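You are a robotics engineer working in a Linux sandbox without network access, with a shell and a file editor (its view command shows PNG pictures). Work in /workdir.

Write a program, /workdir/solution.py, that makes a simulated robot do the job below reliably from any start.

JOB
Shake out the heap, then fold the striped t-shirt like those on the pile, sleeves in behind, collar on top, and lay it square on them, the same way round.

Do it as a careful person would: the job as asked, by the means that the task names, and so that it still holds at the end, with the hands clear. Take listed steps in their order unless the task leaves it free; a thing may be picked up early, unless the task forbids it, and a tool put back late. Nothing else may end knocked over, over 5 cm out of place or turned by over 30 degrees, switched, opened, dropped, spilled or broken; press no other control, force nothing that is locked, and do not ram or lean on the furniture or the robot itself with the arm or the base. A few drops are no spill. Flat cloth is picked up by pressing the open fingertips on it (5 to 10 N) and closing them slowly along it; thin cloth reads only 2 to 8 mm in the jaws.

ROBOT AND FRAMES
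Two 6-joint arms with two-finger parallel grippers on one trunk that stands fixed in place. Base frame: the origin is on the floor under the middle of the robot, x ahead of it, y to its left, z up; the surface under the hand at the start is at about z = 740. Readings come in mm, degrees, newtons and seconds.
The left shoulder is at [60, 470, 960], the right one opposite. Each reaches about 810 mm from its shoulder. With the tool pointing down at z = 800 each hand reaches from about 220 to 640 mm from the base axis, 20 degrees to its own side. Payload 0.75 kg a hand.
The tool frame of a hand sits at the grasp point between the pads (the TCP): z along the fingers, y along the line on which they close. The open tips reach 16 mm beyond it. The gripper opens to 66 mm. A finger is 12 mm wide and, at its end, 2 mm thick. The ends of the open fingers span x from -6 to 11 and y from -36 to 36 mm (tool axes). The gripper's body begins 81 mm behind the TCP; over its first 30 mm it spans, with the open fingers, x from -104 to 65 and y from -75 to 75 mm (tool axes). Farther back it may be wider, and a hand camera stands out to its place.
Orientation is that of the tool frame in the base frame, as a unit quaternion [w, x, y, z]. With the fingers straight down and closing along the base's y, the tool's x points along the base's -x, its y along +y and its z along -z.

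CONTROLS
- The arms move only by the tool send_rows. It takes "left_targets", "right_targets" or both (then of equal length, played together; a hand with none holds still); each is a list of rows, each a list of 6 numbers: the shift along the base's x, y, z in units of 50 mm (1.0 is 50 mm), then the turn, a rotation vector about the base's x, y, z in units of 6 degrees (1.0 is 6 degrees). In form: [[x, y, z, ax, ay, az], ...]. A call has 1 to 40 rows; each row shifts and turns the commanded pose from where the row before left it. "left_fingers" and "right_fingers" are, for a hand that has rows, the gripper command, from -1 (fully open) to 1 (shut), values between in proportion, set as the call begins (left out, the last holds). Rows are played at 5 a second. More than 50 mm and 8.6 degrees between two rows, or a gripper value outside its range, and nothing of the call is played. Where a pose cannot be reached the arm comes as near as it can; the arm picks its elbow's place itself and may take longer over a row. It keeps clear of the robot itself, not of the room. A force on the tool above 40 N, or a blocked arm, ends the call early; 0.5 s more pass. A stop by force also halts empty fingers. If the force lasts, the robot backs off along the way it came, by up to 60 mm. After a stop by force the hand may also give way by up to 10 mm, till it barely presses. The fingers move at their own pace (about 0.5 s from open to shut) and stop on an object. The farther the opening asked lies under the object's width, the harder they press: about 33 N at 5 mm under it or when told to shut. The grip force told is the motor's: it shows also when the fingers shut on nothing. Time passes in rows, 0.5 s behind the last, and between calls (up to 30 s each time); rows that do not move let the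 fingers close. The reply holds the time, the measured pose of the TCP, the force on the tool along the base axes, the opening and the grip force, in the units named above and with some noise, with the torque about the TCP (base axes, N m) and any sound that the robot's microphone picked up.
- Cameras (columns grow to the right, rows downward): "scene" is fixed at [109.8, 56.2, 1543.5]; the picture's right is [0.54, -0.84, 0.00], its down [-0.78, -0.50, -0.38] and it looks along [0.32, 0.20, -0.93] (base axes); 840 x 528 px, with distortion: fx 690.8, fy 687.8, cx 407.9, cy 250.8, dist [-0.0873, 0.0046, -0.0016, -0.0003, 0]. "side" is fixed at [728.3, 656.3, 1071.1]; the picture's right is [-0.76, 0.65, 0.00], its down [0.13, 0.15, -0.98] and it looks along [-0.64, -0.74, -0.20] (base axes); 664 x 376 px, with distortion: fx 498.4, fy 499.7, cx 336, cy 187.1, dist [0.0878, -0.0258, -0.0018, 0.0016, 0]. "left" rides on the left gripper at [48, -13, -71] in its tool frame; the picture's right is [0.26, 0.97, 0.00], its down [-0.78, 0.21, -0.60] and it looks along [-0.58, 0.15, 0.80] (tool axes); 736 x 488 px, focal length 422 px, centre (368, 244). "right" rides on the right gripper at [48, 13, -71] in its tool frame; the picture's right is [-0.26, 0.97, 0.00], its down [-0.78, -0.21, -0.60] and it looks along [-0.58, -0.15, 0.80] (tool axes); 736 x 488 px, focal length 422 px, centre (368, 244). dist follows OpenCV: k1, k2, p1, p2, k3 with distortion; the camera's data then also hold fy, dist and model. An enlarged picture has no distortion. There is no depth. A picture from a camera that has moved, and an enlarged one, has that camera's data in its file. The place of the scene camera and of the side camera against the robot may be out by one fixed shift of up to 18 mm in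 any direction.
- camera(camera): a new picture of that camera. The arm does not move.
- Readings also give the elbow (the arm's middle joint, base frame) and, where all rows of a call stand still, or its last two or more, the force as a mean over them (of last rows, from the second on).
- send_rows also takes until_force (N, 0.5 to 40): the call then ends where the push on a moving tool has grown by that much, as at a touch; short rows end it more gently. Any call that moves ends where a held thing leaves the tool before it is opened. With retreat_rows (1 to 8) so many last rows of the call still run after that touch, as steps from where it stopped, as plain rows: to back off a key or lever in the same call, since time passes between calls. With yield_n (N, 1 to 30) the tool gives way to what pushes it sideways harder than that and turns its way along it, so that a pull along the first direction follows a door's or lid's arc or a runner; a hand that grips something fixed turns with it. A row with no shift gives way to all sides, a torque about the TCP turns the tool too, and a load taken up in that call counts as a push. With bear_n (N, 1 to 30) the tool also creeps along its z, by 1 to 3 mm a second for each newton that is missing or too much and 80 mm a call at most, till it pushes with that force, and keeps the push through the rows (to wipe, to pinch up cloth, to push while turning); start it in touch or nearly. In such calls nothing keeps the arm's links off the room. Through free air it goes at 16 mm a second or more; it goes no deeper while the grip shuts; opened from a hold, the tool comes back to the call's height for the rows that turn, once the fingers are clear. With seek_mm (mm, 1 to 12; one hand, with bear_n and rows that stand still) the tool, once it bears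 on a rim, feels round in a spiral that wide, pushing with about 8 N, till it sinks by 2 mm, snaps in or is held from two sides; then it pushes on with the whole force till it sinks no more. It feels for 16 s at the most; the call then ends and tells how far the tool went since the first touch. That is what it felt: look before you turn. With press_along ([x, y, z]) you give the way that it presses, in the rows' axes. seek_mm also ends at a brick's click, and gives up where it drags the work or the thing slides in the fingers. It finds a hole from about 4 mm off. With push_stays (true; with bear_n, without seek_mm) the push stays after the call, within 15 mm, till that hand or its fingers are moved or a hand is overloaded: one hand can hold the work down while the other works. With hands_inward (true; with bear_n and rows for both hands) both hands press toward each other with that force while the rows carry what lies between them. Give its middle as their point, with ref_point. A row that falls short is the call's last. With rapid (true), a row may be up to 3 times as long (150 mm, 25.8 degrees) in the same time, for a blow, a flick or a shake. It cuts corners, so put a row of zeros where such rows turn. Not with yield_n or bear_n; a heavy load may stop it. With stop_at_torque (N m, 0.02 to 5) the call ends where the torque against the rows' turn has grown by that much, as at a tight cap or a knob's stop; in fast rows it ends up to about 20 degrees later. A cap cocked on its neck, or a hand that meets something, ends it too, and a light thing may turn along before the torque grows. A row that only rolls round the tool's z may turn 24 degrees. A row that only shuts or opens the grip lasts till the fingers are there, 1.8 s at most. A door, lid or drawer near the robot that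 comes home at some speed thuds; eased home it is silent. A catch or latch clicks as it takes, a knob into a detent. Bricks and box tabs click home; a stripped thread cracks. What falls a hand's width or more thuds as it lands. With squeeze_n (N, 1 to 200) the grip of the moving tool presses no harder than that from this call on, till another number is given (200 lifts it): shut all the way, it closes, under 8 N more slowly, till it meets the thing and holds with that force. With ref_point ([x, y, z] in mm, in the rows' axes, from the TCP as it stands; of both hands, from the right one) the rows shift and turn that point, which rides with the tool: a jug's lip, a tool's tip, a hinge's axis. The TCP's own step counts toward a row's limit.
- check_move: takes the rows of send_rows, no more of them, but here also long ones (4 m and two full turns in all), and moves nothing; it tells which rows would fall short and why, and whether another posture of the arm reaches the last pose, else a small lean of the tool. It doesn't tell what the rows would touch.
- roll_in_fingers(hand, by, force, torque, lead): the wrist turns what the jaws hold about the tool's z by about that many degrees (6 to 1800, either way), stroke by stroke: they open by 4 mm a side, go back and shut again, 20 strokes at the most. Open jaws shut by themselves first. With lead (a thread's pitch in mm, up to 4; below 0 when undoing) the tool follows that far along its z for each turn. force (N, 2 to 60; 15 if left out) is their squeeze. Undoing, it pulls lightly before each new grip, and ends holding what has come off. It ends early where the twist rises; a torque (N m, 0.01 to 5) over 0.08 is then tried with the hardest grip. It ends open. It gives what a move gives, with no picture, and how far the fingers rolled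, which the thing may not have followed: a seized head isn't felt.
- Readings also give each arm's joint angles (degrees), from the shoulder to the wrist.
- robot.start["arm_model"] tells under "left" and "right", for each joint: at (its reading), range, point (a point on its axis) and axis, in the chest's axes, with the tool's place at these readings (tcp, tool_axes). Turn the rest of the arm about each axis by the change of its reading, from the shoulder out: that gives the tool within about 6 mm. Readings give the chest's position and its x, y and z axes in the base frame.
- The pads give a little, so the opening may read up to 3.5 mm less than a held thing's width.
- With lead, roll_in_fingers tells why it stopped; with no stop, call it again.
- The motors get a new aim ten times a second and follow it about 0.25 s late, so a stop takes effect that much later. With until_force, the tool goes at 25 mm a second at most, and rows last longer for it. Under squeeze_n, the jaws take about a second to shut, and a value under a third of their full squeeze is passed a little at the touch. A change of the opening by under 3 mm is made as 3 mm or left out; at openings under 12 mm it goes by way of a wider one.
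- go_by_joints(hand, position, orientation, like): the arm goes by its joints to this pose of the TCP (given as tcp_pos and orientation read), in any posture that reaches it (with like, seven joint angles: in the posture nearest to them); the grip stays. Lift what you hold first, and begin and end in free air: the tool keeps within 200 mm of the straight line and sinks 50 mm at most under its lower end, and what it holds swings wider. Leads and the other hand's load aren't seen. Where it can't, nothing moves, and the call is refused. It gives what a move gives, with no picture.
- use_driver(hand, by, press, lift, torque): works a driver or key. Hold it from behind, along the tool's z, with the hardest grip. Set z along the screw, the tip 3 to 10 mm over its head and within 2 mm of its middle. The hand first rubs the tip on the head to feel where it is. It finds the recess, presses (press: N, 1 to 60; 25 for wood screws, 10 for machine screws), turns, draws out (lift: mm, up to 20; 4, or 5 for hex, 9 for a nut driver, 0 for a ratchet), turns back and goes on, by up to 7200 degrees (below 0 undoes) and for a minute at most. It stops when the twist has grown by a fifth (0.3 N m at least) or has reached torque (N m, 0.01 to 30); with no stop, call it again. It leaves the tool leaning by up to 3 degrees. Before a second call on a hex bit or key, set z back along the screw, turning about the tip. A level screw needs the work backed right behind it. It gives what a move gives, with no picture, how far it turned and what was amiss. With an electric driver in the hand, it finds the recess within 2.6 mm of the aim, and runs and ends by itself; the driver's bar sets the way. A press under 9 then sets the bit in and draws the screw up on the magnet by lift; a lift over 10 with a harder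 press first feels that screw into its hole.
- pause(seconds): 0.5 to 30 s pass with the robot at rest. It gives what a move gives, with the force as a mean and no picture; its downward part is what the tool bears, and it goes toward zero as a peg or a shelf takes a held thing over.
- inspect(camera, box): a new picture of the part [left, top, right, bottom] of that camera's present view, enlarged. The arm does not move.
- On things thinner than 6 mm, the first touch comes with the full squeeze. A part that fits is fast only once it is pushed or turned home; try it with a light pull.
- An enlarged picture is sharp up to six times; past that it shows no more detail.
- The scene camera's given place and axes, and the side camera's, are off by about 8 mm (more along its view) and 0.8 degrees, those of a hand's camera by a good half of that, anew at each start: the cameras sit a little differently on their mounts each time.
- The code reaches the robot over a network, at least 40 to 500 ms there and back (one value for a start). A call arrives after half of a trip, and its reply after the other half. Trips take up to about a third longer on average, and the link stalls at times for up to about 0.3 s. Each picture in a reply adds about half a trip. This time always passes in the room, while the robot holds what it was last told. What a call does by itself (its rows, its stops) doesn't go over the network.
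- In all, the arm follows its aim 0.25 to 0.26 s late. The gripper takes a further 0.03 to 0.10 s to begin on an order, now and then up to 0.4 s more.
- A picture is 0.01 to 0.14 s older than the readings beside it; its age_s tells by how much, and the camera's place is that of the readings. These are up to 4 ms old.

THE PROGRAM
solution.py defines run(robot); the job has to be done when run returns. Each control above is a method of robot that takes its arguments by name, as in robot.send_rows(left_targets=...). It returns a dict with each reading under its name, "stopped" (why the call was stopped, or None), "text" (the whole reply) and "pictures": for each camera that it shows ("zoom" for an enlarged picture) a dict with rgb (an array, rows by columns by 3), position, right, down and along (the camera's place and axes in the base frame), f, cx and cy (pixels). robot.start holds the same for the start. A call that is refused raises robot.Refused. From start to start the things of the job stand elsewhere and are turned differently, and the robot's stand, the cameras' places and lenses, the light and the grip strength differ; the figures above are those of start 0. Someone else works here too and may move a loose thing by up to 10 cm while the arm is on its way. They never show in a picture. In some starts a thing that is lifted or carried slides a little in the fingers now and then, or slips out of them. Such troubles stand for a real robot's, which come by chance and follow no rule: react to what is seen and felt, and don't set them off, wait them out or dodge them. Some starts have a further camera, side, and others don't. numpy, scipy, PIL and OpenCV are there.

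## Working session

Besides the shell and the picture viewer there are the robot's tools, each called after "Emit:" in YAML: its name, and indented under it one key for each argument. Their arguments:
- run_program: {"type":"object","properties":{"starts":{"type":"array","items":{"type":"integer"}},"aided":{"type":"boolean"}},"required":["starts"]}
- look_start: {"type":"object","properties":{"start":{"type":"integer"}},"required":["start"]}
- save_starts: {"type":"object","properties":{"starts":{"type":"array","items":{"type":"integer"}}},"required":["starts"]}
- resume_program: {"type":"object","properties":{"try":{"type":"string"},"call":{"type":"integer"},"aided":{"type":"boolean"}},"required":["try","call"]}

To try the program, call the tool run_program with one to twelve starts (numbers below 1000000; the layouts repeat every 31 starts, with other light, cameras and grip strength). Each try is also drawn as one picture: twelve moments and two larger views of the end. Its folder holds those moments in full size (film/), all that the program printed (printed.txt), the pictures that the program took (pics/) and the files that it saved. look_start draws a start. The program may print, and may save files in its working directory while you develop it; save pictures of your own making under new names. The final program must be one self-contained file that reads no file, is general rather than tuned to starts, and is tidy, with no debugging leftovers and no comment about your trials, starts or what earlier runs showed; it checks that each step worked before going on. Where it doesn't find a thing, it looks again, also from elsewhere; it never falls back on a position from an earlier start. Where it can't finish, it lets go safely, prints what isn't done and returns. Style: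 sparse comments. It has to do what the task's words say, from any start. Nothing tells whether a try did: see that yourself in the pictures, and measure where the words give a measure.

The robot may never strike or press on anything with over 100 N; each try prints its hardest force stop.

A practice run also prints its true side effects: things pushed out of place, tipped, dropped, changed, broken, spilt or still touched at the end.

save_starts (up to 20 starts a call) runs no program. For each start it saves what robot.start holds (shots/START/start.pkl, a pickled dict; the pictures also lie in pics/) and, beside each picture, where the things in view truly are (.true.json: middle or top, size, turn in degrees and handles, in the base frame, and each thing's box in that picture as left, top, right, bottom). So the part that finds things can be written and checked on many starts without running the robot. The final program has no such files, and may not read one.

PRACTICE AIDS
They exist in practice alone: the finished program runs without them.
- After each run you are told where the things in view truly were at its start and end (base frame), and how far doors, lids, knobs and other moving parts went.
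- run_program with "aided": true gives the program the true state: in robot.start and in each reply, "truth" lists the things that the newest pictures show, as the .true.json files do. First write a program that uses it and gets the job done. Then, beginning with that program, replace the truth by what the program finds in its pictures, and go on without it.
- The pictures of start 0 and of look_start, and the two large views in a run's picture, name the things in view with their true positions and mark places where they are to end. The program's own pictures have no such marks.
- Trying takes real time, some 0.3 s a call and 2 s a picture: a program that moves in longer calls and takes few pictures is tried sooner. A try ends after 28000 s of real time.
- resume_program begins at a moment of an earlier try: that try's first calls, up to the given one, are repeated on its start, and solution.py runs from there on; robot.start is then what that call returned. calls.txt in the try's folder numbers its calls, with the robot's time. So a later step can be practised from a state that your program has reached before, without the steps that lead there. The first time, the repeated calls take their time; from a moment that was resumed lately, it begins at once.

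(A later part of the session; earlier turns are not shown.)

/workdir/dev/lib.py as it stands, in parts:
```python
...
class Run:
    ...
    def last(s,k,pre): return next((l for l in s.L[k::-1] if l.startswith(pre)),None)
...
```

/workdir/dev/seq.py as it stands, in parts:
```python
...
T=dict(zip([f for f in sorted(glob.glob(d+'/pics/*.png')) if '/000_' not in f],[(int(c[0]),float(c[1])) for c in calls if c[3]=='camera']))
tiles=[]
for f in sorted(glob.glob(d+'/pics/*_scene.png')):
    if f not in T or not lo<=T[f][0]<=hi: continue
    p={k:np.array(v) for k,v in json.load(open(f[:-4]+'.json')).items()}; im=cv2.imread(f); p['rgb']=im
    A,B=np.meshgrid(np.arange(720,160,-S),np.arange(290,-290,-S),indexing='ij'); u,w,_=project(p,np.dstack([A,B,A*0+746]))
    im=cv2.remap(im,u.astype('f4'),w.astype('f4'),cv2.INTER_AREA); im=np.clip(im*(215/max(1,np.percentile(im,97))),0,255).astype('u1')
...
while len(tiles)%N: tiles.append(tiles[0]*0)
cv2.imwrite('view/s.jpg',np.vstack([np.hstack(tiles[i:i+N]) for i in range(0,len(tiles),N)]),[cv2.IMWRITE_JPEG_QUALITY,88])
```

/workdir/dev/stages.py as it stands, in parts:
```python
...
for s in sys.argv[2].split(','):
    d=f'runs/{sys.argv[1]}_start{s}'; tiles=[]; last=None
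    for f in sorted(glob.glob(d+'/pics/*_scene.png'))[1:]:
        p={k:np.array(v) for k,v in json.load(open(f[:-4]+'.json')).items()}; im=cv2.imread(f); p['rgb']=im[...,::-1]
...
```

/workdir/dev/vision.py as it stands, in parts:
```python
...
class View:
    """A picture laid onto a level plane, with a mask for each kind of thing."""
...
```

Emit:
run_program:
  starts: [290,291,292,293,294,295,296,297,298,299,300,301]

```text
start 290: the program ran to its end; ended at 405 s after 279 calls; force stops 0; side effects: none; picture: runs/036_start290/film.png
truly, at the start (base frame, mm): striped t-shirt middle [429.0, 143.0, 772.0], its own corners (two of the hem, then the upper outer ends) [[355.0, 171.0, 741.0], [425.0, 149.0, 741.0], [435.0, 33.0, 741.0], [410.0, 236.0, 741.0]], the middle of its top edge [497.0, 89.0, 745.0], 21% lying open; yo-yo middle [240.0, -170.0, 755.0], turned 90.0 degrees; folded red t-shirt middle [325.0, 598.0, 801.0], turned -94.0 degrees; folded grey t-shirt middle [328.0, 590.0, 780.0], turned -94.0 degrees; folded yellow t-shirt middle [327.0, 598.0, 759.0], turned -95.0 degrees; t-shirt board middle [328.0, 597.0, 744.0], turned -95.0 degrees; green shorts middle [423.0, -269.0, 768.0], its own corners (two of the hem, then the upper outer ends) [[377.0, -252.0, 741.0], [404.0, -361.0, 741.0], [454.0, -322.0, 743.0], [471.0, -285.0, 741.0]], the middle of its top edge [543.0, -280.0, 756.0], 25% lying open; whistle middle [213.0, -291.0, 749.0], turned -98.0 degrees
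truly, at the end (base frame, mm): striped t-shirt middle [371.0, 40.0, 748.0], its own corners (two of the hem, then the upper outer ends) [[223.0, 169.0, 745.0], [355.0, 187.0, 742.0], [615.0, 91.0, 750.0], [239.0, -144.0, 747.0]], the middle of its top edge [473.0, -117.0, 744.0], 75% lying open; folded red t-shirt middle [325.0, 598.0, 801.0], turned -94.0 degrees; folded grey t-shirt middle [328.0, 590.0, 780.0], turned -94.0 degrees; folded yellow t-shirt middle [327.0, 598.0, 759.0], turned -95.0 degrees; t-shirt board middle [328.0, 597.0, 744.0], turned -95.0 degrees; green shorts middle [423.0, -269.0, 768.0], its own corners (two of the hem, then the upper outer ends) [[377.0, -252.0, 741.0], [404.0, -361.0, 741.0], [454.0, -322.0, 743.0], [471.0, -285.0, 741.0]], the middle of its top edge [543.0, -280.0, 756.0], 25% lying open
read: the collar does not lie at the far end
spread: the hem does not lie open
shake_out: a move was cut short (stopped in row 14 (right hand): the arm was blocked (arm near the robot's body); the commanded pose is now the measured one)
shake_out: a move was cut short (stopped in row 14 (right hand): the arm was blocked (arm near the robot's body); the commanded pose is now the measured one)
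shake_out: a move was cut short (stopped in row 14 (right hand): the arm was blocked (arm near the robot's body); the commanded pose is now the measured one)
shake_out: a move was cut short (stopped in row 14 (right hand): the arm was blocked (arm near the robot's body); the commanded pose is now the measured one)
shake_out: a move was cut short (stopped in row 14 (right hand): the arm was blocked (arm near the robot's body); the commanded pose is now the measured one)
shake_out: a move was cut short (stopped in row 14 (right hand): the arm was blocked (arm near the robot's body); the commanded pose is now the measured one)
shake_out: a move was cut short (stopped in row 14 (right hand): the arm was blocked (arm near the robot's body); the commanded pose is now the measured one)
shake_out: a move was cut short (stopped in row 14 (right hand): the arm was blocked (arm near the robot's body); the commanded pose is now the measured one)
shake_out: a move was cut short (stopped in row 14 (right hand): the arm was blocked (arm near the robot's body); the commanded pose is now the measured one)
shake_out: a move was cut short (stopped in row 14 (right hand): the arm was blocked (arm near the robot's body); the commanded pose is now the measured one)
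shake_out: a move was cut short (stopped in row 14 (right hand): the arm was blocked (arm near the robot's body); the commanded pose is now the measured one)
shake_out: a move was cut short (stopped in row 14 (right hand): the arm was blocked (arm near the robot's body); the commanded pose is now the measured one)
shake_out: a move was cut short (stopped in row 14 (right hand): the arm was blocked (arm near the robot's body); the commanded pose is now the measured one)
shake_out: a move was cut short (stopped in row 14 (right hand): the arm was blocked (arm near the robot's body); the commanded pose is now the measured one)
shake_out: a move was cut short (stopped in row 14 (right hand): the arm was blocked (arm near the robot's body); the commanded pose is now the measured one)
Not done: the shirt is not folded and on the pile.

start 291: the program ran to its end; ended at 158 s after 66 calls; force stops 0; side effects: tee board was pushed out of place; picture: runs/036_start291/film.png
truly, at the start (base frame, mm): striped t-shirt middle [440.0, -25.0, 772.0], its own corners (two of the hem, then the upper outer ends) [[369.0, -61.0, 741.0], [432.0, -25.0, 741.0], [525.0, -96.0, 741.0], [359.0, 23.0, 741.0]], the middle of its top edge [526.0, -12.0, 745.0], 20% lying open; folded red t-shirt middle [361.0, 336.0, 801.0], turned -114.0 degrees; folded grey t-shirt middle [361.0, 333.0, 780.0], turned -114.0 degrees; folded yellow t-shirt middle [364.0, 335.0, 759.0], turned -115.0 degrees; t-shirt board middle [364.0, 334.0, 744.0], turned -114.0 degrees; yo-yo middle [240.0, -420.0, 755.0], turned 90.0 degrees; green shorts middle [423.0, -519.0, 768.0], its own corners (two of the hem, then the upper outer ends) [[377.0, -502.0, 741.0], [404.0, -611.0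, 741.0], [454.0, -572.0, 743.0], [471.0, -535.0, 741.0]], the middle of its top edge [543.0, -530.0, 756.0], 25% lying open
truly, at the end (base frame, mm): striped t-shirt middle [432.0, -6.0, 746.0], its own corners (two of the hem, then the upper outer ends) [[212.0, 144.0, 742.0], [214.0, -151.0, 754.0], [546.0, -174.0, 741.0], [511.0, 148.0, 750.0]], the middle of its top edge [631.0, -9.0, 742.0], 89% lying open; folded red t-shirt middle [366.0, 398.0, 801.0], turned -103.0 degrees; green shorts middle [423.0, -519.0, 768.0], its own corners (two of the hem, then the upper outer ends) [[377.0, -502.0, 741.0], [404.0, -611.0, 741.0], [454.0, -572.0, 743.0], [471.0, -535.0, 741.0]], the middle of its top edge [543.0, -530.0, 756.0], 25% lying open; folded grey t-shirt middle [368.0, 386.0, 780.0], turned -103.0 degrees; whistle middle [213.0, -541.0, 749.0], turned -98.0 degrees; folded yellow t-shirt middle [369.0, 396.0, 759.0], turned -105.0 degrees; yo-yo middle [240.0, -420.0, 755.0], turned 90.0 degrees; t-shirt board middle [369.0, 398.0, 744.0], turned -103.0 degrees
shake_out: the cloth slipped from the fingers

start 292: the program ran to its end; ended at 518 s after 311 calls; force stops 0; side effects: none; picture: runs/036_start292/film.png
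truly, at the start (base frame, mm): striped t-shirt middle [441.0, 90.0, 772.0], its own corners (two of the hem, then the upper outer ends) [[362.0, 100.0, 741.0], [435.0, 94.0, 741.0], [471.0, -17.0, 741.0], [401.0, 175.0, 741.0]], the middle of its top edge [519.0, 52.0, 745.0], 21% lying open; yo-yo middle [240.0, -320.0, 755.0], turned 90.0 degrees; folded red t-shirt middle [358.0, 419.0, 801.0], turned -79.0 degrees; folded grey t-shirt middle [364.0, 421.0, 780.0], turned -78.0 degrees; green shorts middle [423.0, -419.0, 768.0], its own corners (two of the hem, then the upper outer ends) [[377.0, -402.0, 741.0], [404.0, -511.0, 741.0], [454.0, -472.0, 743.0], [471.0, -435.0, 741.0]], the middle of its top edge [543.0, -430.0, 756.0], 25% lying open; folded yellow t-shirt middle [360.0, 420.0, 759.0], turned -79.0 degrees; t-shirt board middle [361.0, 419.0, 744.0], turned -79.0 degrees; whistle middle [213.0, -441.0, 749.0], turned -98.0 degrees
truly, at the end (base frame, mm): striped t-shirt middle [428.0, -29.0, 747.0], its own corners (two of the hem, then the upper outer ends) [[228.0, 148.0, 742.0], [216.0, -128.0, 742.0], [534.0, -202.0, 749.0], [529.0, 126.0, 741.0]], the middle of its top edge [618.0, -67.0, 742.0], 85% lying open; folded red t-shirt middle [358.0, 419.0, 801.0], turned -79.0 degrees; folded grey t-shirt middle [364.0, 421.0, 780.0], turned -78.0 degrees; folded yellow t-shirt middle [360.0, 420.0, 759.0], turned -79.0 degrees; green shorts middle [423.0, -419.0, 768.0], its own corners (two of the hem, then the upper outer ends) [[377.0, -402.0, 741.0], [404.0, -511.0, 741.0], [454.0, -472.0, 743.0], [471.0, -435.0, 741.0]], the middle of its top edge [543.0, -430.0, 756.0], 25% lying open; t-shirt board middle [361.0, 419.0, 744.0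], turned -79.0 degrees; whistle middle [213.0, -441.0, 749.0], turned -98.0 degrees; yo-yo middle [240.0, -320.0, 755.0], turned 90.0 degrees
shake_out: the cloth slipped from the fingers
spread: the hem does not lie open
spread: the hem does not lie open
spread: the hem does not lie open
spread: the shirt does not lie flat
spread: the shirt does not lie flat
spread: the shirt does not lie flat
spread: the shirt does not lie flat
spread: the shirt does not lie flat
spread: the shirt does not lie flat

start 293: the program ran to its end; ended at 605 s after 305 calls; force stops 0; side effects: none; picture: runs/036_start293/film.png
truly, at the start (base frame, mm): striped t-shirt middle [441.0, 166.0, 772.0], its own corners (two of the hem, then the upper outer ends) [[369.0, 132.0, 741.0], [434.0, 167.0, 741.0], [524.0, 92.0, 741.0], [362.0, 217.0, 741.0]], the middle of its top edge [528.0, 176.0, 745.0], 20% lying open; yo-yo middle [240.0, -220.0, 755.0], turned 90.0 degrees; green shorts middle [423.0, -319.0, 768.0], its own corners (two of the hem, then the upper outer ends) [[377.0, -302.0, 741.0], [404.0, -411.0, 741.0], [454.0, -372.0, 743.0], [471.0, -335.0, 741.0]], the middle of its top edge [543.0, -330.0, 756.0], 25% lying open; whistle middle [213.0, -341.0, 749.0], turned -98.0 degrees; folded red t-shirt middle [328.0, 558.0, 801.0], turned -97.0 degrees; folded grey t-shirt middle [331.0, 548.0, 780.0], turned -97.0 degrees; folded yellow t-shirt middle [331.0, 558.0, 759.0], turned -98.0 degrees; t-shirt board middle [331.0, 557.0, 744.0], turned -97.0 degrees
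truly, at the end (base frame, mm): striped t-shirt middle [466.0, -8.0, 755.0], its own corners (two of the hem, then the upper outer ends) [[535.0, 45.0, 742.0], [502.0, 130.0, 742.0], [305.0, 27.0, 746.0], [618.0, -88.0, 753.0]], the middle of its top edge [489.0, -121.0, 743.0], 43% lying open; folded red t-shirt middle [328.0, 558.0, 801.0], turned -97.0 degrees; folded grey t-shirt middle [331.0, 548.0, 780.0], turned -97.0 degrees; folded yellow t-shirt middle [331.0, 558.0, 759.0], turned -98.0 degrees; t-shirt board middle [331.0, 557.0, 744.0], turned -97.0 degrees; green shorts middle [423.0, -319.0, 768.0], its own corners (two of the hem, then the upper outer ends) [[377.0, -302.0, 741.0], [404.0, -411.0, 741.0], [454.0, -372.0, 743.0], [471.0, -335.0, 741.0]], the middle of its top edge [543.0, -330.0, 756.0], 25% lying open; whistle middle [213.0, -341.0, 749.0], turned -98.0 degrees
shake_out: the cloth slipped from the fingers
spread: the hem does not lie open
shake_out: a move was cut short (out of reach)
shake_out: a move was cut short (out of reach)
shake_out: a move was cut short (out of reach)
shake_out: a move was cut short (out of reach)
shake_out: a move was cut short (out of reach)
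shake_out: a move was cut short (out of reach)
shake_out: a move was cut short (out of reach)
shake_out: a move was cut short (out of reach)
shake_out: a move was cut short (out of reach)
shake_out: a move was cut short (out of reach)
shake_out: a move was cut short (out of reach)
shake_out: a move was cut short (out of reach)
shake_out: a move was cut short (out of reach)
shake_out: a move was cut short (out of reach)
shake_out: a move was cut short (out of reach)
shake_out: a move was cut short (out of reach)
shake_out: a move was cut short (out of reach)
shake_out: a move was cut short (out of reach)
Not done: the shirt is not folded and on the pile.

start 294: the program ran to its end; ended at 509 s after 288 calls; force stops 2, the hardest at 40 N; side effects: none; picture: runs/036_start294/film.png
truly, at the start (base frame, mm): striped t-shirt middle [468.0, 139.0, 772.0], its own corners (two of the hem, then the upper outer ends) [[390.0, 155.0, 741.0], [463.0, 144.0, 741.0], [491.0, 31.0, 741.0], [434.0, 228.0, 741.0]], the middle of its top edge [544.0, 96.0, 745.0], 21% lying open; folded red t-shirt middle [388.0, 566.0, 801.0], turned -107.0 degrees; folded grey t-shirt middle [390.0, 557.0, 780.0], turned -106.0 degrees; folded yellow t-shirt middle [391.0, 565.0, 759.0], turned -108.0 degrees; t-shirt board middle [391.0, 564.0, 744.0], turned -107.0 degrees; yo-yo middle [240.0, -170.0, 755.0], turned 90.0 degrees; green shorts middle [423.0, -269.0, 768.0], its own corners (two of the hem, then the upper outer ends) [[377.0, -252.0, 741.0], [404.0, -361.0, 741.0], [454.0, -322.0, 743.0], [471.0, -285.0, 741.0]], the middle of its top edge [543.0, -280.0, 756.0], 25% lying open; whistle middle [213.0, -291.0, 749.0], turned -98.0 degrees
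truly, at the end (base frame, mm): striped t-shirt middle [523.0, 64.0, 750.0], its own corners (two of the hem, then the upper outer ends) [[601.0, -160.0, 742.0], [453.0, 1.0, 746.0], [611.0, 309.0, 749.0], [398.0, -63.0, 746.0]], the middle of its top edge [442.0, 191.0, 742.0], 50% lying open; folded red t-shirt middle [388.0, 566.0, 801.0], turned -107.0 degrees; folded grey t-shirt middle [390.0, 557.0, 780.0], turned -106.0 degrees; folded yellow t-shirt middle [391.0, 565.0, 759.0], turned -108.0 degrees; t-shirt board middle [391.0, 564.0, 744.0], turned -107.0 degrees; green shorts middle [423.0, -269.0, 768.0], its own corners (two of the hem, then the upper outer ends) [[377.0, -252.0, 741.0], [404.0, -361.0, 741.0], [454.0, -322.0, 743.0], [471.0, -285.0, 741.0]], the middle of its top edge [543.0, -280.0, 756.0], 25% lying open
spread: the cloth slipped from the fingers
spread: the hem does not lie open
shake_out: the fingers did not catch the cloth
spread: the hem does not lie open
spread: the collar does not lie at the far end
spread: a move was cut short (out of reach)
spread: the collar does not lie at the far end
spread: the hem does not lie open
spread: the hem does not lie open
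spread: the hem does not lie open
spread: the hem does not lie open
Not done: the shirt is not folded and on the pile.

start 295: the program ran to its end; ended at 247 s after 101 calls; force stops 0; side effects: none; picture: runs/036_start295/film.png
truly, at the start (base frame, mm): striped t-shirt middle [444.0, 115.0, 772.0], its own corners (two of the hem, then the upper outer ends) [[366.0, 102.0, 741.0], [437.0, 118.0, 741.0], [503.0, 21.0, 741.0], [382.0, 186.0, 741.0]], the middle of its top edge [530.0, 100.0, 745.0], 21% lying open; folded red t-shirt middle [387.0, 540.0, 801.0], turned -90.0 degrees; folded grey t-shirt middle [393.0, 536.0, 780.0], turned -89.0 degrees; folded yellow t-shirt middle [389.0, 541.0, 759.0], turned -91.0 degrees; t-shirt board middle [390.0, 540.0, 744.0], turned -90.0 degrees; yo-yo middle [240.0, -220.0, 755.0], turned 90.0 degrees; green shorts middle [423.0, -319.0, 768.0], its own corners (two of the hem, then the upper outer ends) [[377.0, -302.0, 741.0], [404.0, -411.0, 741.0], [454.0, -372.0, 743.0], [471.0, -335.0, 741.0]], the middle of its top edge [543.0, -330.0, 756.0], 25% lying open
truly, at the end (base frame, mm): striped t-shirt middle [363.0, 537.0, 829.0], its own corners (two of the hem, then the upper outer ends) [[395.0, 538.0, 813.0], [399.0, 507.0, 818.0], [410.0, 523.0, 820.0], [408.0, 559.0, 831.0]], the middle of its top edge [488.0, 536.0, 818.0], 28% lying open; folded red t-shirt middle [384.0, 535.0, 801.0], turned -91.0 degrees; folded grey t-shirt middle [391.0, 534.0, 780.0], turned -90.0 degrees; folded yellow t-shirt middle [389.0, 538.0, 759.0], turned -91.0 degrees; t-shirt board middle [390.0, 535.0, 744.0], turned -90.0 degrees; green shorts middle [423.0, -319.0, 768.0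], its own corners (two of the hem, then the upper outer ends) [[377.0, -302.0, 741.0], [404.0, -411.0, 741.0], [454.0, -372.0, 743.0], [471.0, -335.0, 741.0]], the middle of its top edge [543.0, -330.0, 756.0], 25% lying open; whistle middle [213.0, -341.0, 749.0], turned -98.0 degrees

start 296: the program ran to its end; ended at 219 s after 108 calls; force stops 0; side effects: tee board was pushed out of place; picture: runs/036_start296/film.png
truly, at the start (base frame, mm): striped t-shirt middle [416.0, -12.0, 772.0], its own corners (two of the hem, then the upper outer ends) [[337.0, -6.0, 741.0], [410.0, -8.0, 741.0], [452.0, -117.0, 741.0], [373.0, 72.0, 741.0]], the middle of its top edge [496.0, -46.0, 745.0], 21% lying open; folded red t-shirt middle [383.0, 444.0, 801.0], turned -62.0 degrees; folded grey t-shirt middle [388.0, 437.0, 780.0], turned -61.0 degrees; folded yellow t-shirt middle [386.0, 445.0, 759.0], turned -63.0 degrees; t-shirt board middle [387.0, 445.0, 744.0], turned -62.0 degrees; yo-yo middle [240.0, -320.0, 755.0], turned 90.0 degrees
truly, at the end (base frame, mm): striped t-shirt middle [433.0, 2.0, 746.0], its own corners (two of the hem, then the upper outer ends) [[238.0, 117.0, 742.0], [220.0, -116.0, 742.0], [532.0, -164.0, 746.0], [519.0, 164.0, 748.0]], the middle of its top edge [627.0, 3.0, 742.0], 89% lying open; folded red t-shirt middle [367.0, 517.0, 801.0], turned -84.0 degrees; folded grey t-shirt middle [373.0, 517.0, 780.0], turned -84.0 degrees; folded yellow t-shirt middle [370.0, 517.0, 759.0], turned -85.0 degrees; t-shirt board middle [370.0, 518.0, 744.0], turned -85.0 degrees; green shorts middle [423.0, -419.0, 768.0], its own corners (two of the hem, then the upper outer ends) [[377.0, -402.0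, 741.0], [404.0, -511.0, 741.0], [454.0, -472.0, 743.0], [471.0, -435.0, 741.0]], the middle of its top edge [543.0, -430.0, 756.0], 25% lying open; whistle middle [213.0, -441.0, 749.0], turned -98.0 degrees; yo-yo middle [240.0, -320.0, 755.0], turned 90.0 degrees
spread: the cloth slipped from the fingers
spread: the hem does not lie open
spread: the collar does not lie at the far end

start 297: the program ran to its end; ended at 416 s after 283 calls; force stops 0; side effects: none; picture: runs/036_start297/film.png
truly, at the start (base frame, mm): striped t-shirt middle [482.0, 136.0, 772.0], its own corners (two of the hem, then the upper outer ends) [[404.0, 121.0, 741.0], [475.0, 138.0, 741.0], [543.0, 44.0, 741.0], [418.0, 205.0, 741.0]], the middle of its top edge [568.0, 124.0, 745.0], 21% lying open; yo-yo middle [240.0, -270.0, 755.0], turned 90.0 degrees; green shorts middle [423.0, -369.0, 768.0], its own corners (two of the hem, then the upper outer ends) [[377.0, -352.0, 741.0], [404.0, -461.0, 741.0], [454.0, -422.0, 743.0], [471.0, -385.0, 741.0]], the middle of its top edge [543.0, -380.0, 756.0], 25% lying open; folded red t-shirt middle [386.0, 500.0, 801.0], turned -106.0 degrees; folded grey t-shirt middle [388.0, 491.0, 780.0], turned -105.0 degrees; whistle middle [213.0, -391.0, 749.0], turned -98.0 degrees; folded yellow t-shirt middle [389.0, 499.0, 759.0], turned -107.0 degrees; t-shirt board middle [389.0, 498.0, 744.0], turned -106.0 degrees
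truly, at the end (base frame, mm): striped t-shirt middle [453.0, -165.0, 765.0], its own corners (two of the hem, then the upper outer ends) [[414.0, -61.0, 743.0], [427.0, -304.0, 772.0], [462.0, -317.0, 790.0], [473.0, 10.0, 745.0]], the middle of its top edge [464.0, -199.0, 745.0], 25% lying open; folded red t-shirt middle [386.0, 500.0, 801.0], turned -106.0 degrees; folded grey t-shirt middle [388.0, 491.0, 780.0], turned -105.0 degrees; folded yellow t-shirt middle [389.0, 499.0, 759.0], turned -107.0 degrees; t-shirt board middle [389.0, 498.0, 744.0], turned -106.0 degrees; green shorts middle [424.0, -369.0, 766.0], its own corners (two of the hem, then the upper outer ends) [[377.0, -352.0, 741.0], [403.0, -461.0, 741.0], [454.0, -422.0, 743.0], [471.0, -385.0, 741.0]], the middle of its top edge [544.0, -378.0, 756.0], 26% lying open; whistle middle [213.0, -391.0, 749.0], turned -98.0 degrees
shake_out: the cloth slipped from the fingers
shake_out: the shirt is not in sight
shake_out: the shirt is not in sight
shake_out: the shirt is not in sight
shake_out: the shirt is not in sight
shake_out: the shirt is not in sight
shake_out: the shirt is not in sight
shake_out: the shirt is not in sight
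shake_out: the shirt is not in sight
shake_out: the shirt is not in sight
shake_out: the shirt is not in sight
shake_out: the shirt is not in sight
shake_out: the shirt is not in sight
shake_out: the shirt is not in sight
shake_out: the shirt is not in sight
shake_out: the shirt is not in sight
shake_out: the shirt is not in sight
shake_out: the shirt is not in sight
shake_out: the shirt is not in sight
shake_out: the shirt is not in sight
shake_out: the shirt is not in sight
Not done: the shirt is not folded and on the pile.

start 298: the program ran to its end; ended at 615 s after 332 calls; force stops 1, the hardest at 47 N; side effects: tee board was pushed out of place; picture: runs/036_start298/film.png
truly, at the start (base frame, mm): striped t-shirt middle [460.0, 116.0, 772.0], its own corners (two of the hem, then the upper outer ends) [[389.0, 80.0, 741.0], [452.0, 116.0, 741.0], [545.0, 45.0, 741.0], [379.0, 164.0, 741.0]], the middle of its top edge [546.0, 129.0, 745.0], 21% lying open; yo-yo middle [240.0, -270.0, 755.0], turned 90.0 degrees; folded red t-shirt middle [335.0, 478.0, 801.0], turned -102.0 degrees; folded grey t-shirt middle [337.0, 467.0, 780.0], turned -102.0 degrees; green shorts middle [423.0, -369.0, 768.0], its own corners (two of the hem, then the upper outer ends) [[377.0, -352.0, 741.0], [404.0, -461.0, 741.0], [454.0, -422.0, 743.0], [471.0, -385.0, 741.0]], the middle of its top edge [543.0, -380.0, 756.0], 25% lying open; folded yellow t-shirt middle [338.0, 478.0, 759.0], turned -103.0 degrees; t-shirt board middle [338.0, 477.0, 744.0], turned -102.0 degrees; whistle middle [213.0, -391.0, 749.0], turned -98.0 degrees
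truly, at the end (base frame, mm): striped t-shirt middle [421.0, 20.0, 745.0], its own corners (two of the hem, then the upper outer ends) [[227.0, 144.0, 742.0], [226.0, -134.0, 742.0], [532.0, -173.0, 741.0], [520.0, 151.0, 741.0]], the middle of its top edge [613.0, 50.0, 742.0], 88% lying open; folded red t-shirt middle [366.0, 377.0, 801.0], turned -95.0 degrees; folded grey t-shirt middle [378.0, 368.0, 780.0], turned -92.0 degrees; folded yellow t-shirt middle [376.0, 376.0, 759.0], turned -94.0 degrees; green shorts middle [423.0, -369.0, 768.0], its own corners (two of the hem, then the upper outer ends) [[377.0, -352.0, 741.0], [404.0, -461.0, 741.0], [454.0, -422.0, 743.0], [471.0, -385.0, 741.0]], the middle of its top edge [543.0, -380.0, 756.0], 25% lying open; t-shirt board middle [388.0, 377.0, 744.0], turned -91.0 degrees; whistle middle [213.0, -391.0, 749.0], turned -98.0 degrees
stack: the cloth slipped from the fingers
stack: the shirt is not folded to a straight strip
shake_out: a move was cut short (stopped in row 6 (left hand): the force on the tool passed its limit at 47 N (the readings are from after the stop); the commanded pose is now the measured one)
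spread: the collar does not lie at the far end
spread: the shirt does not lie flat
spread: the shirt does not lie flat
spread: the shirt does not lie flat
spread: the shirt does not lie flat
spread: the shirt does not lie flat

start 299: the program ran to its end; ended at 461 s after 260 calls; force stops 1, the hardest at 40 N; side effects: none; picture: runs/036_start299/film.png
truly, at the start (base frame, mm): striped t-shirt middle [371.0, 9.0, 772.0], its own corners (two of the hem, then the upper outer ends) [[292.0, 14.0, 741.0], [365.0, 13.0, 741.0], [408.0, -95.0, 741.0], [326.0, 92.0, 741.0]], the middle of its top edge [452.0, -24.0, 745.0], 20% lying open; folded red t-shirt middle [396.0, 425.0, 801.0], turned -99.0 degrees; folded grey t-shirt middle [399.0, 414.0, 780.0], turned -99.0 degrees; folded yellow t-shirt middle [399.0, 425.0, 759.0], turned -100.0 degrees; t-shirt board middle [399.0, 424.0, 744.0], turned -99.0 degrees; yo-yo middle [240.0, -320.0, 755.0], turned 90.0 degrees
truly, at the end (base frame, mm): striped t-shirt middle [446.0, -16.0, 746.0], its own corners (two of the hem, then the upper outer ends) [[231.0, 139.0, 743.0], [226.0, -130.0, 750.0], [530.0, -160.0, 746.0], [544.0, 152.0, 746.0]], the middle of its top edge [639.0, -32.0, 742.0], 89% lying open; folded red t-shirt middle [396.0, 425.0, 801.0], turned -99.0 degrees; folded grey t-shirt middle [399.0, 414.0, 780.0], turned -99.0 degrees; folded yellow t-shirt middle [399.0, 425.0, 759.0], turned -100.0 degrees; green shorts middle [423.0, -419.0, 768.0], its own corners (two of the hem, then the upper outer ends) [[377.0, -402.0, 741.0], [404.0, -511.0, 741.0], [454.0, -472.0, 743.0], [471.0, -435.0, 741.0]], the middle of its top edge [543.0, -430.0, 756.0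], 25% lying open; t-shirt board middle [399.0, 424.0, 744.0], turned -99.0 degrees; yo-yo middle [240.0, -320.0, 755.0], turned 90.0 degrees
fold_side: the cloth slipped from the fingers
fold_side: the fingers did not catch the cloth
spread: the hem does not lie open
shake_out: a move was cut short (out of reach)
shake_out: a move was cut short (out of reach)
shake_out: a move was cut short (out of reach)
shake_out: a move was cut short (out of reach)
spread: the collar does not lie at the far end
spread: the shirt does not lie flat
spread: the shirt does not lie flat

start 300: the program ran to its end; ended at 336 s after 171 calls; force stops 0; side effects: none; picture: runs/036_start300/film.png
truly, at the start (base frame, mm): striped t-shirt middle [421.0, -4.0, 772.0], its own corners (two of the hem, then the upper outer ends) [[343.0, -18.0, 741.0], [414.0, -2.0, 741.0], [481.0, -97.0, 741.0], [358.0, 66.0, 741.0]], the middle of its top edge [507.0, -17.0, 745.0], 21% lying open; yo-yo middle [240.0, -320.0, 755.0], turned 90.0 degrees; folded red t-shirt middle [380.0, 468.0, 801.0], turned -120.0 degrees; folded grey t-shirt middle [379.0, 466.0, 780.0], turned -120.0 degrees; folded yellow t-shirt middle [382.0, 467.0, 759.0], turned -121.0 degrees; green shorts middle [423.0, -419.0, 768.0], its own corners (two of the hem, then the upper outer ends) [[377.0, -402.0, 741.0], [404.0, -511.0, 741.0], [454.0, -472.0, 743.0], [471.0, -435.0, 741.0]], the middle of its top edge [543.0, -430.0, 756.0], 25% lying open; t-shirt board middle [382.0, 465.0, 744.0], turned -120.0 degrees
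truly, at the end (base frame, mm): striped t-shirt middle [437.0, -15.0, 746.0], its own corners (two of the hem, then the upper outer ends) [[222.0, 140.0, 742.0], [215.0, -120.0, 749.0], [534.0, -184.0, 746.0], [545.0, 189.0, 748.0]], the middle of its top edge [627.0, -43.0, 743.0], 89% lying open; folded red t-shirt middle [380.0, 468.0, 801.0], turned -120.0 degrees; folded grey t-shirt middle [379.0, 466.0, 780.0], turned -120.0 degrees; folded yellow t-shirt middle [382.0, 467.0, 759.0], turned -121.0 degrees; t-shirt board middle [382.0, 465.0, 744.0], turned -120.0 degrees; green shorts middle [423.0, -419.0, 768.0], its own corners (two of the hem, then the upper outer ends) [[377.0, -402.0, 741.0], [404.0, -511.0, 741.0], [454.0, -472.0, 743.0], [471.0, -435.0, 741.0]], the middle of its top edge [543.0, -430.0, 756.0], 25% lying open; whistle middle [213.0, -441.0, 749.0], turned -98.0 degrees; yo-yo middle [240.0, -320.0, 755.0], turned 90.0 degrees
shake_out: the cloth slipped from the fingers
spread: the hem's corners are still folded under
spread: the hem does not lie open
spread: the hem does not lie open
spread: the collar does not lie at the far end

start 301: the program ran to its end; ended at 234 s after 137 calls; force stops 0; side effects: none; picture: runs/036_start301/film.png
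truly, at the start (base frame, mm): striped t-shirt middle [437.0, 51.0, 772.0], its own corners (two of the hem, then the upper outer ends) [[361.0, 74.0, 741.0], [432.0, 57.0, 741.0], [449.0, -59.0, 741.0], [412.0, 142.0, 741.0]], the middle of its top edge [508.0, 1.0, 745.0], 21% lying open; yo-yo middle [240.0, -320.0, 755.0], turned 90.0 degrees; folded red t-shirt middle [333.0, 426.0, 801.0], turned -64.0 degrees; folded grey t-shirt middle [339.0, 419.0, 780.0], turned -63.0 degrees; green shorts middle [423.0, -419.0, 768.0], its own corners (two of the hem, then the upper outer ends) [[378.0, -402.0, 741.0], [404.0, -511.0, 741.0], [454.0, -472.0, 743.0], [471.0, -435.0, 741.0]], the middle of its top edge [543.0, -429.0, 756.0], 25% lying open; folded yellow t-shirt middle [336.0, 427.0, 759.0], turned -65.0 degrees; t-shirt board middle [337.0, 427.0, 744.0], turned -64.0 degrees; whistle middle [213.0, -441.0, 749.0], turned -98.0 degrees
truly, at the end (base frame, mm): striped t-shirt middle [376.0, 36.0, 750.0], its own corners (two of the hem, then the upper outer ends) [[603.0, 109.0, 744.0], [546.0, -112.0, 742.0], [237.0, -143.0, 758.0], [362.0, 152.0, 743.0]], the middle of its top edge [241.0, 76.0, 742.0], 75% lying open; folded red t-shirt middle [333.0, 426.0, 801.0], turned -64.0 degrees; folded grey t-shirt middle [339.0, 419.0, 780.0], turned -63.0 degrees; folded yellow t-shirt middle [336.0, 427.0, 759.0], turned -65.0 degrees; green shorts middle [423.0, -419.0, 768.0], its own corners (two of the hem, then the upper outer ends) [[378.0, -402.0, 741.0], [404.0, -511.0, 741.0], [454.0, -472.0, 743.0], [471.0, -435.0, 741.0]], the middle of its top edge [543.0, -429.0, 756.0], 25% lying open; t-shirt board middle [337.0, 427.0, 744.0],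 turned -64.0 degrees; whistle middle [213.0, -441.0, 749.0], turned -98.0 degrees; yo-yo middle [240.0, -320.0, 755.0], turned 90.0 degrees
shake_out: the cloth slipped from the fingers
spread: the hem does not lie open
spread: the hem does not lie open
spread: the hem does not lie open
```

```bash
cd /workdir && cat > dev/multi.sh <<'E'
#!/bin/sh
# multi.sh run starts...: scene sequences of several tries in one picture
run=$1; shift
for s in "$@"; do S=${S:-4} N=${N:-11} python3 dev/seq.py $run $s 8 999; cp view/s.jpg /tmp/s_$s.jpg; done
python3 - "$@" <<'P'
import cv2,numpy as np,sys
ims=[cv2.imread(f'/tmp/s_{s}.jpg') for s in sys.argv[1:]]
for s,i in zip(sys.argv[1:],ims): cv2.putText(i,s,(2,34),0,0.6,(0,0,255),2)
cv2.imwrite('view/s.jpg',np.vstack([np.pad(i,((0,6),(0,0),(0,0)),constant_values=255) for i in ims]))
P
E
chmod +x dev/multi.sh
python3 - <<'E'
s=open('/workdir/dev/seq.py').read()
s=s.replace("tiles=[]\n","tiles=[]; last=None\n").replace("    A,B=np.meshgrid","    m=View(dict(p,rgb=im[...,::-1]),746).shirt\n    if last is not None and (m^last).sum()<0.05*last.sum(): continue\n    last=m\n    A,B=np.meshgrid")
open('/workdir/dev/seq.py','w').write(s)
E
dev/multi.sh 036 290 292 293 294 297 301
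```

```text
(no output)
```

View /workdir/view/s.jpg

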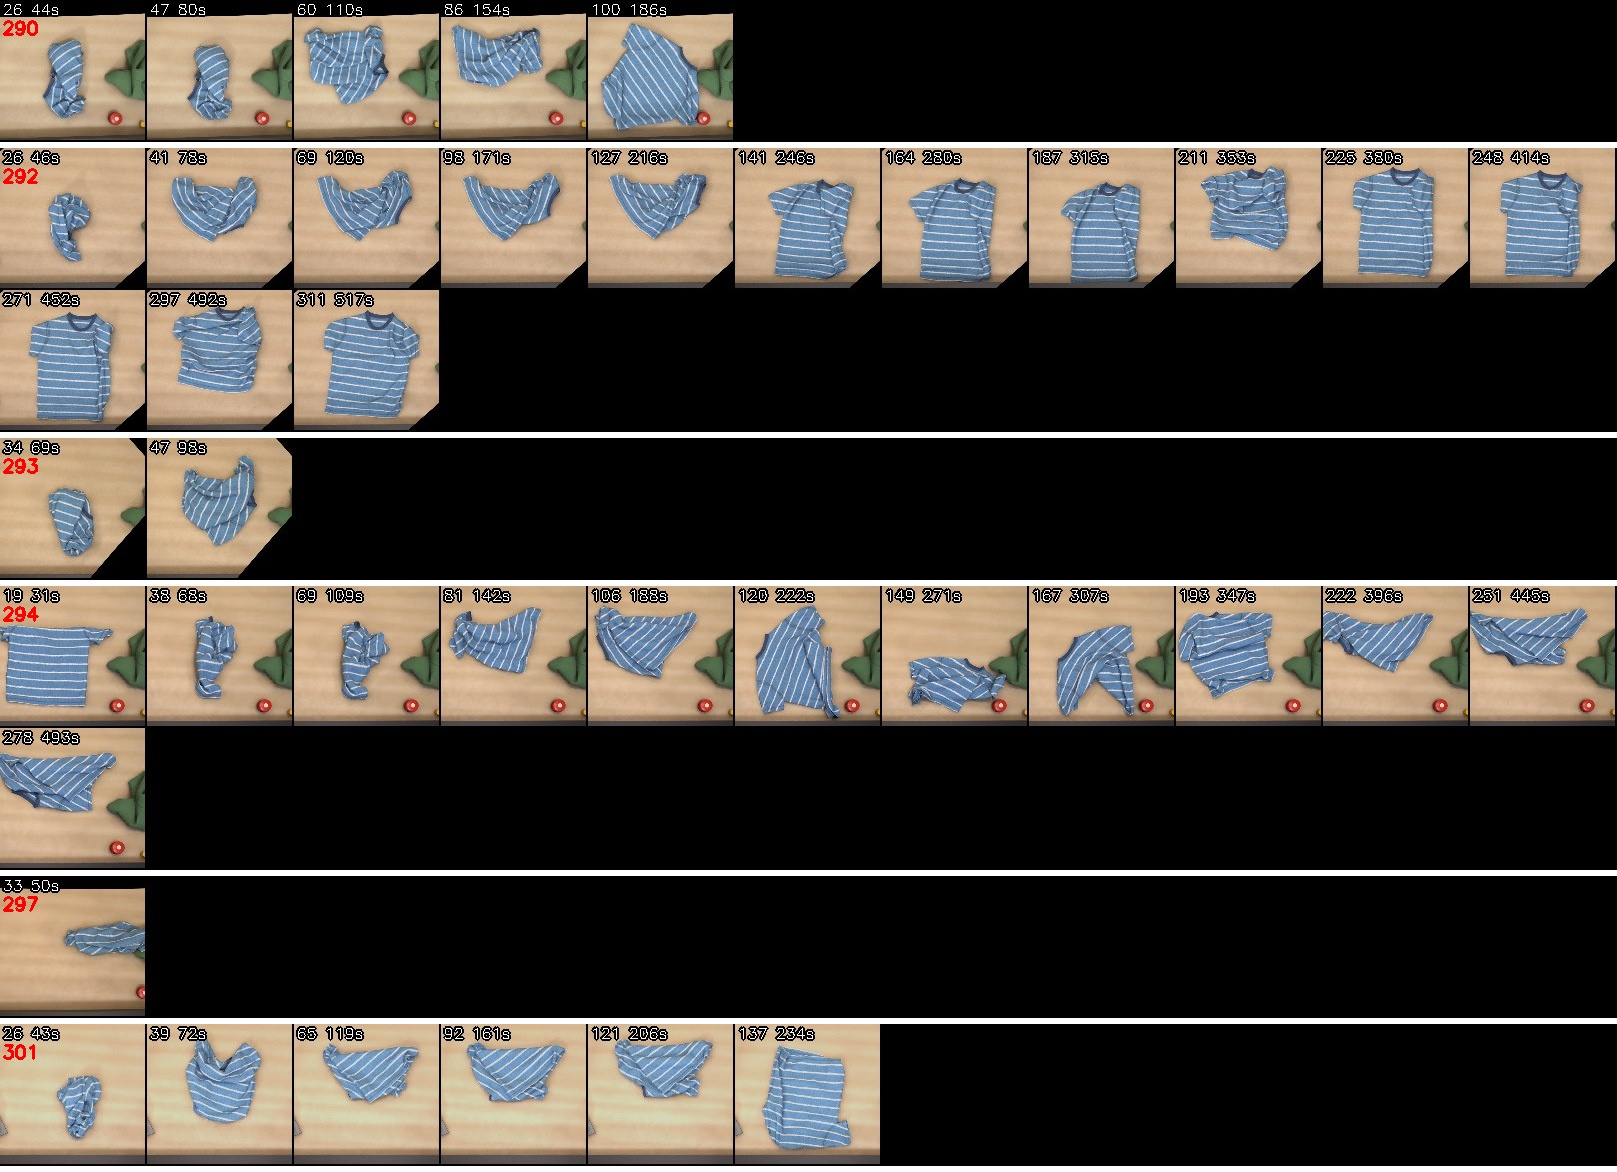

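```bash
cd /workdir; ls dev; wc -l dev/core.py dev/vision.py dev/task.py; cat dev/mk.sh
```

```text
base.py
cal.py
cal2.py
cmpv.py
col.py
core.py
cov.py
e10.py
e11.py
e12.py
e13.py
e14.py
e2.py
e3.py
e4.py
e5.py
e6.py
e7.py
e8.py
e9.py
fake.py
fake2.py
fake3.py
heap.py
ik.py
lay.py
lays.sh
lib.py
lie.py
line.py
mk.sh
mont.py
multi.sh
pale.py
pale2.py
pilefit.py
plate.py
prim.py
prim2.py
pushfit.py
seq.py
sheet.py
show.py
show2.py
slv.py
solution_035.py
spy.py
st.py
stages.py
tab.py
task.py
task_017.py
task_023.py
task_024.py
task_026.py
task_027.py
task_029.py
task_030.py
task_031.py
task_032.py
task_033.py
task_034.py
task_035.py
tiperr.py
top.py
topf.py
v3.py
v4.py
v5.py
v6.py
v7.py
vis0.py
vis1.py
vis2.py
vision.py
vision_032.py
wid.py
  223 dev/core.py
  139 dev/vision.py
  650 dev/task.py
 1012 total
#!/bin/sh
# mk.sh: debug build; mk.sh final: stripped build
cd /workdir
cat dev/core.py dev/vision.py dev/task.py > solution.py
[ "$1" = final ] && sed -i '/  #D$/d' solution.py
python3 -m py_compile solution.py && rm -rf __pycache__
```

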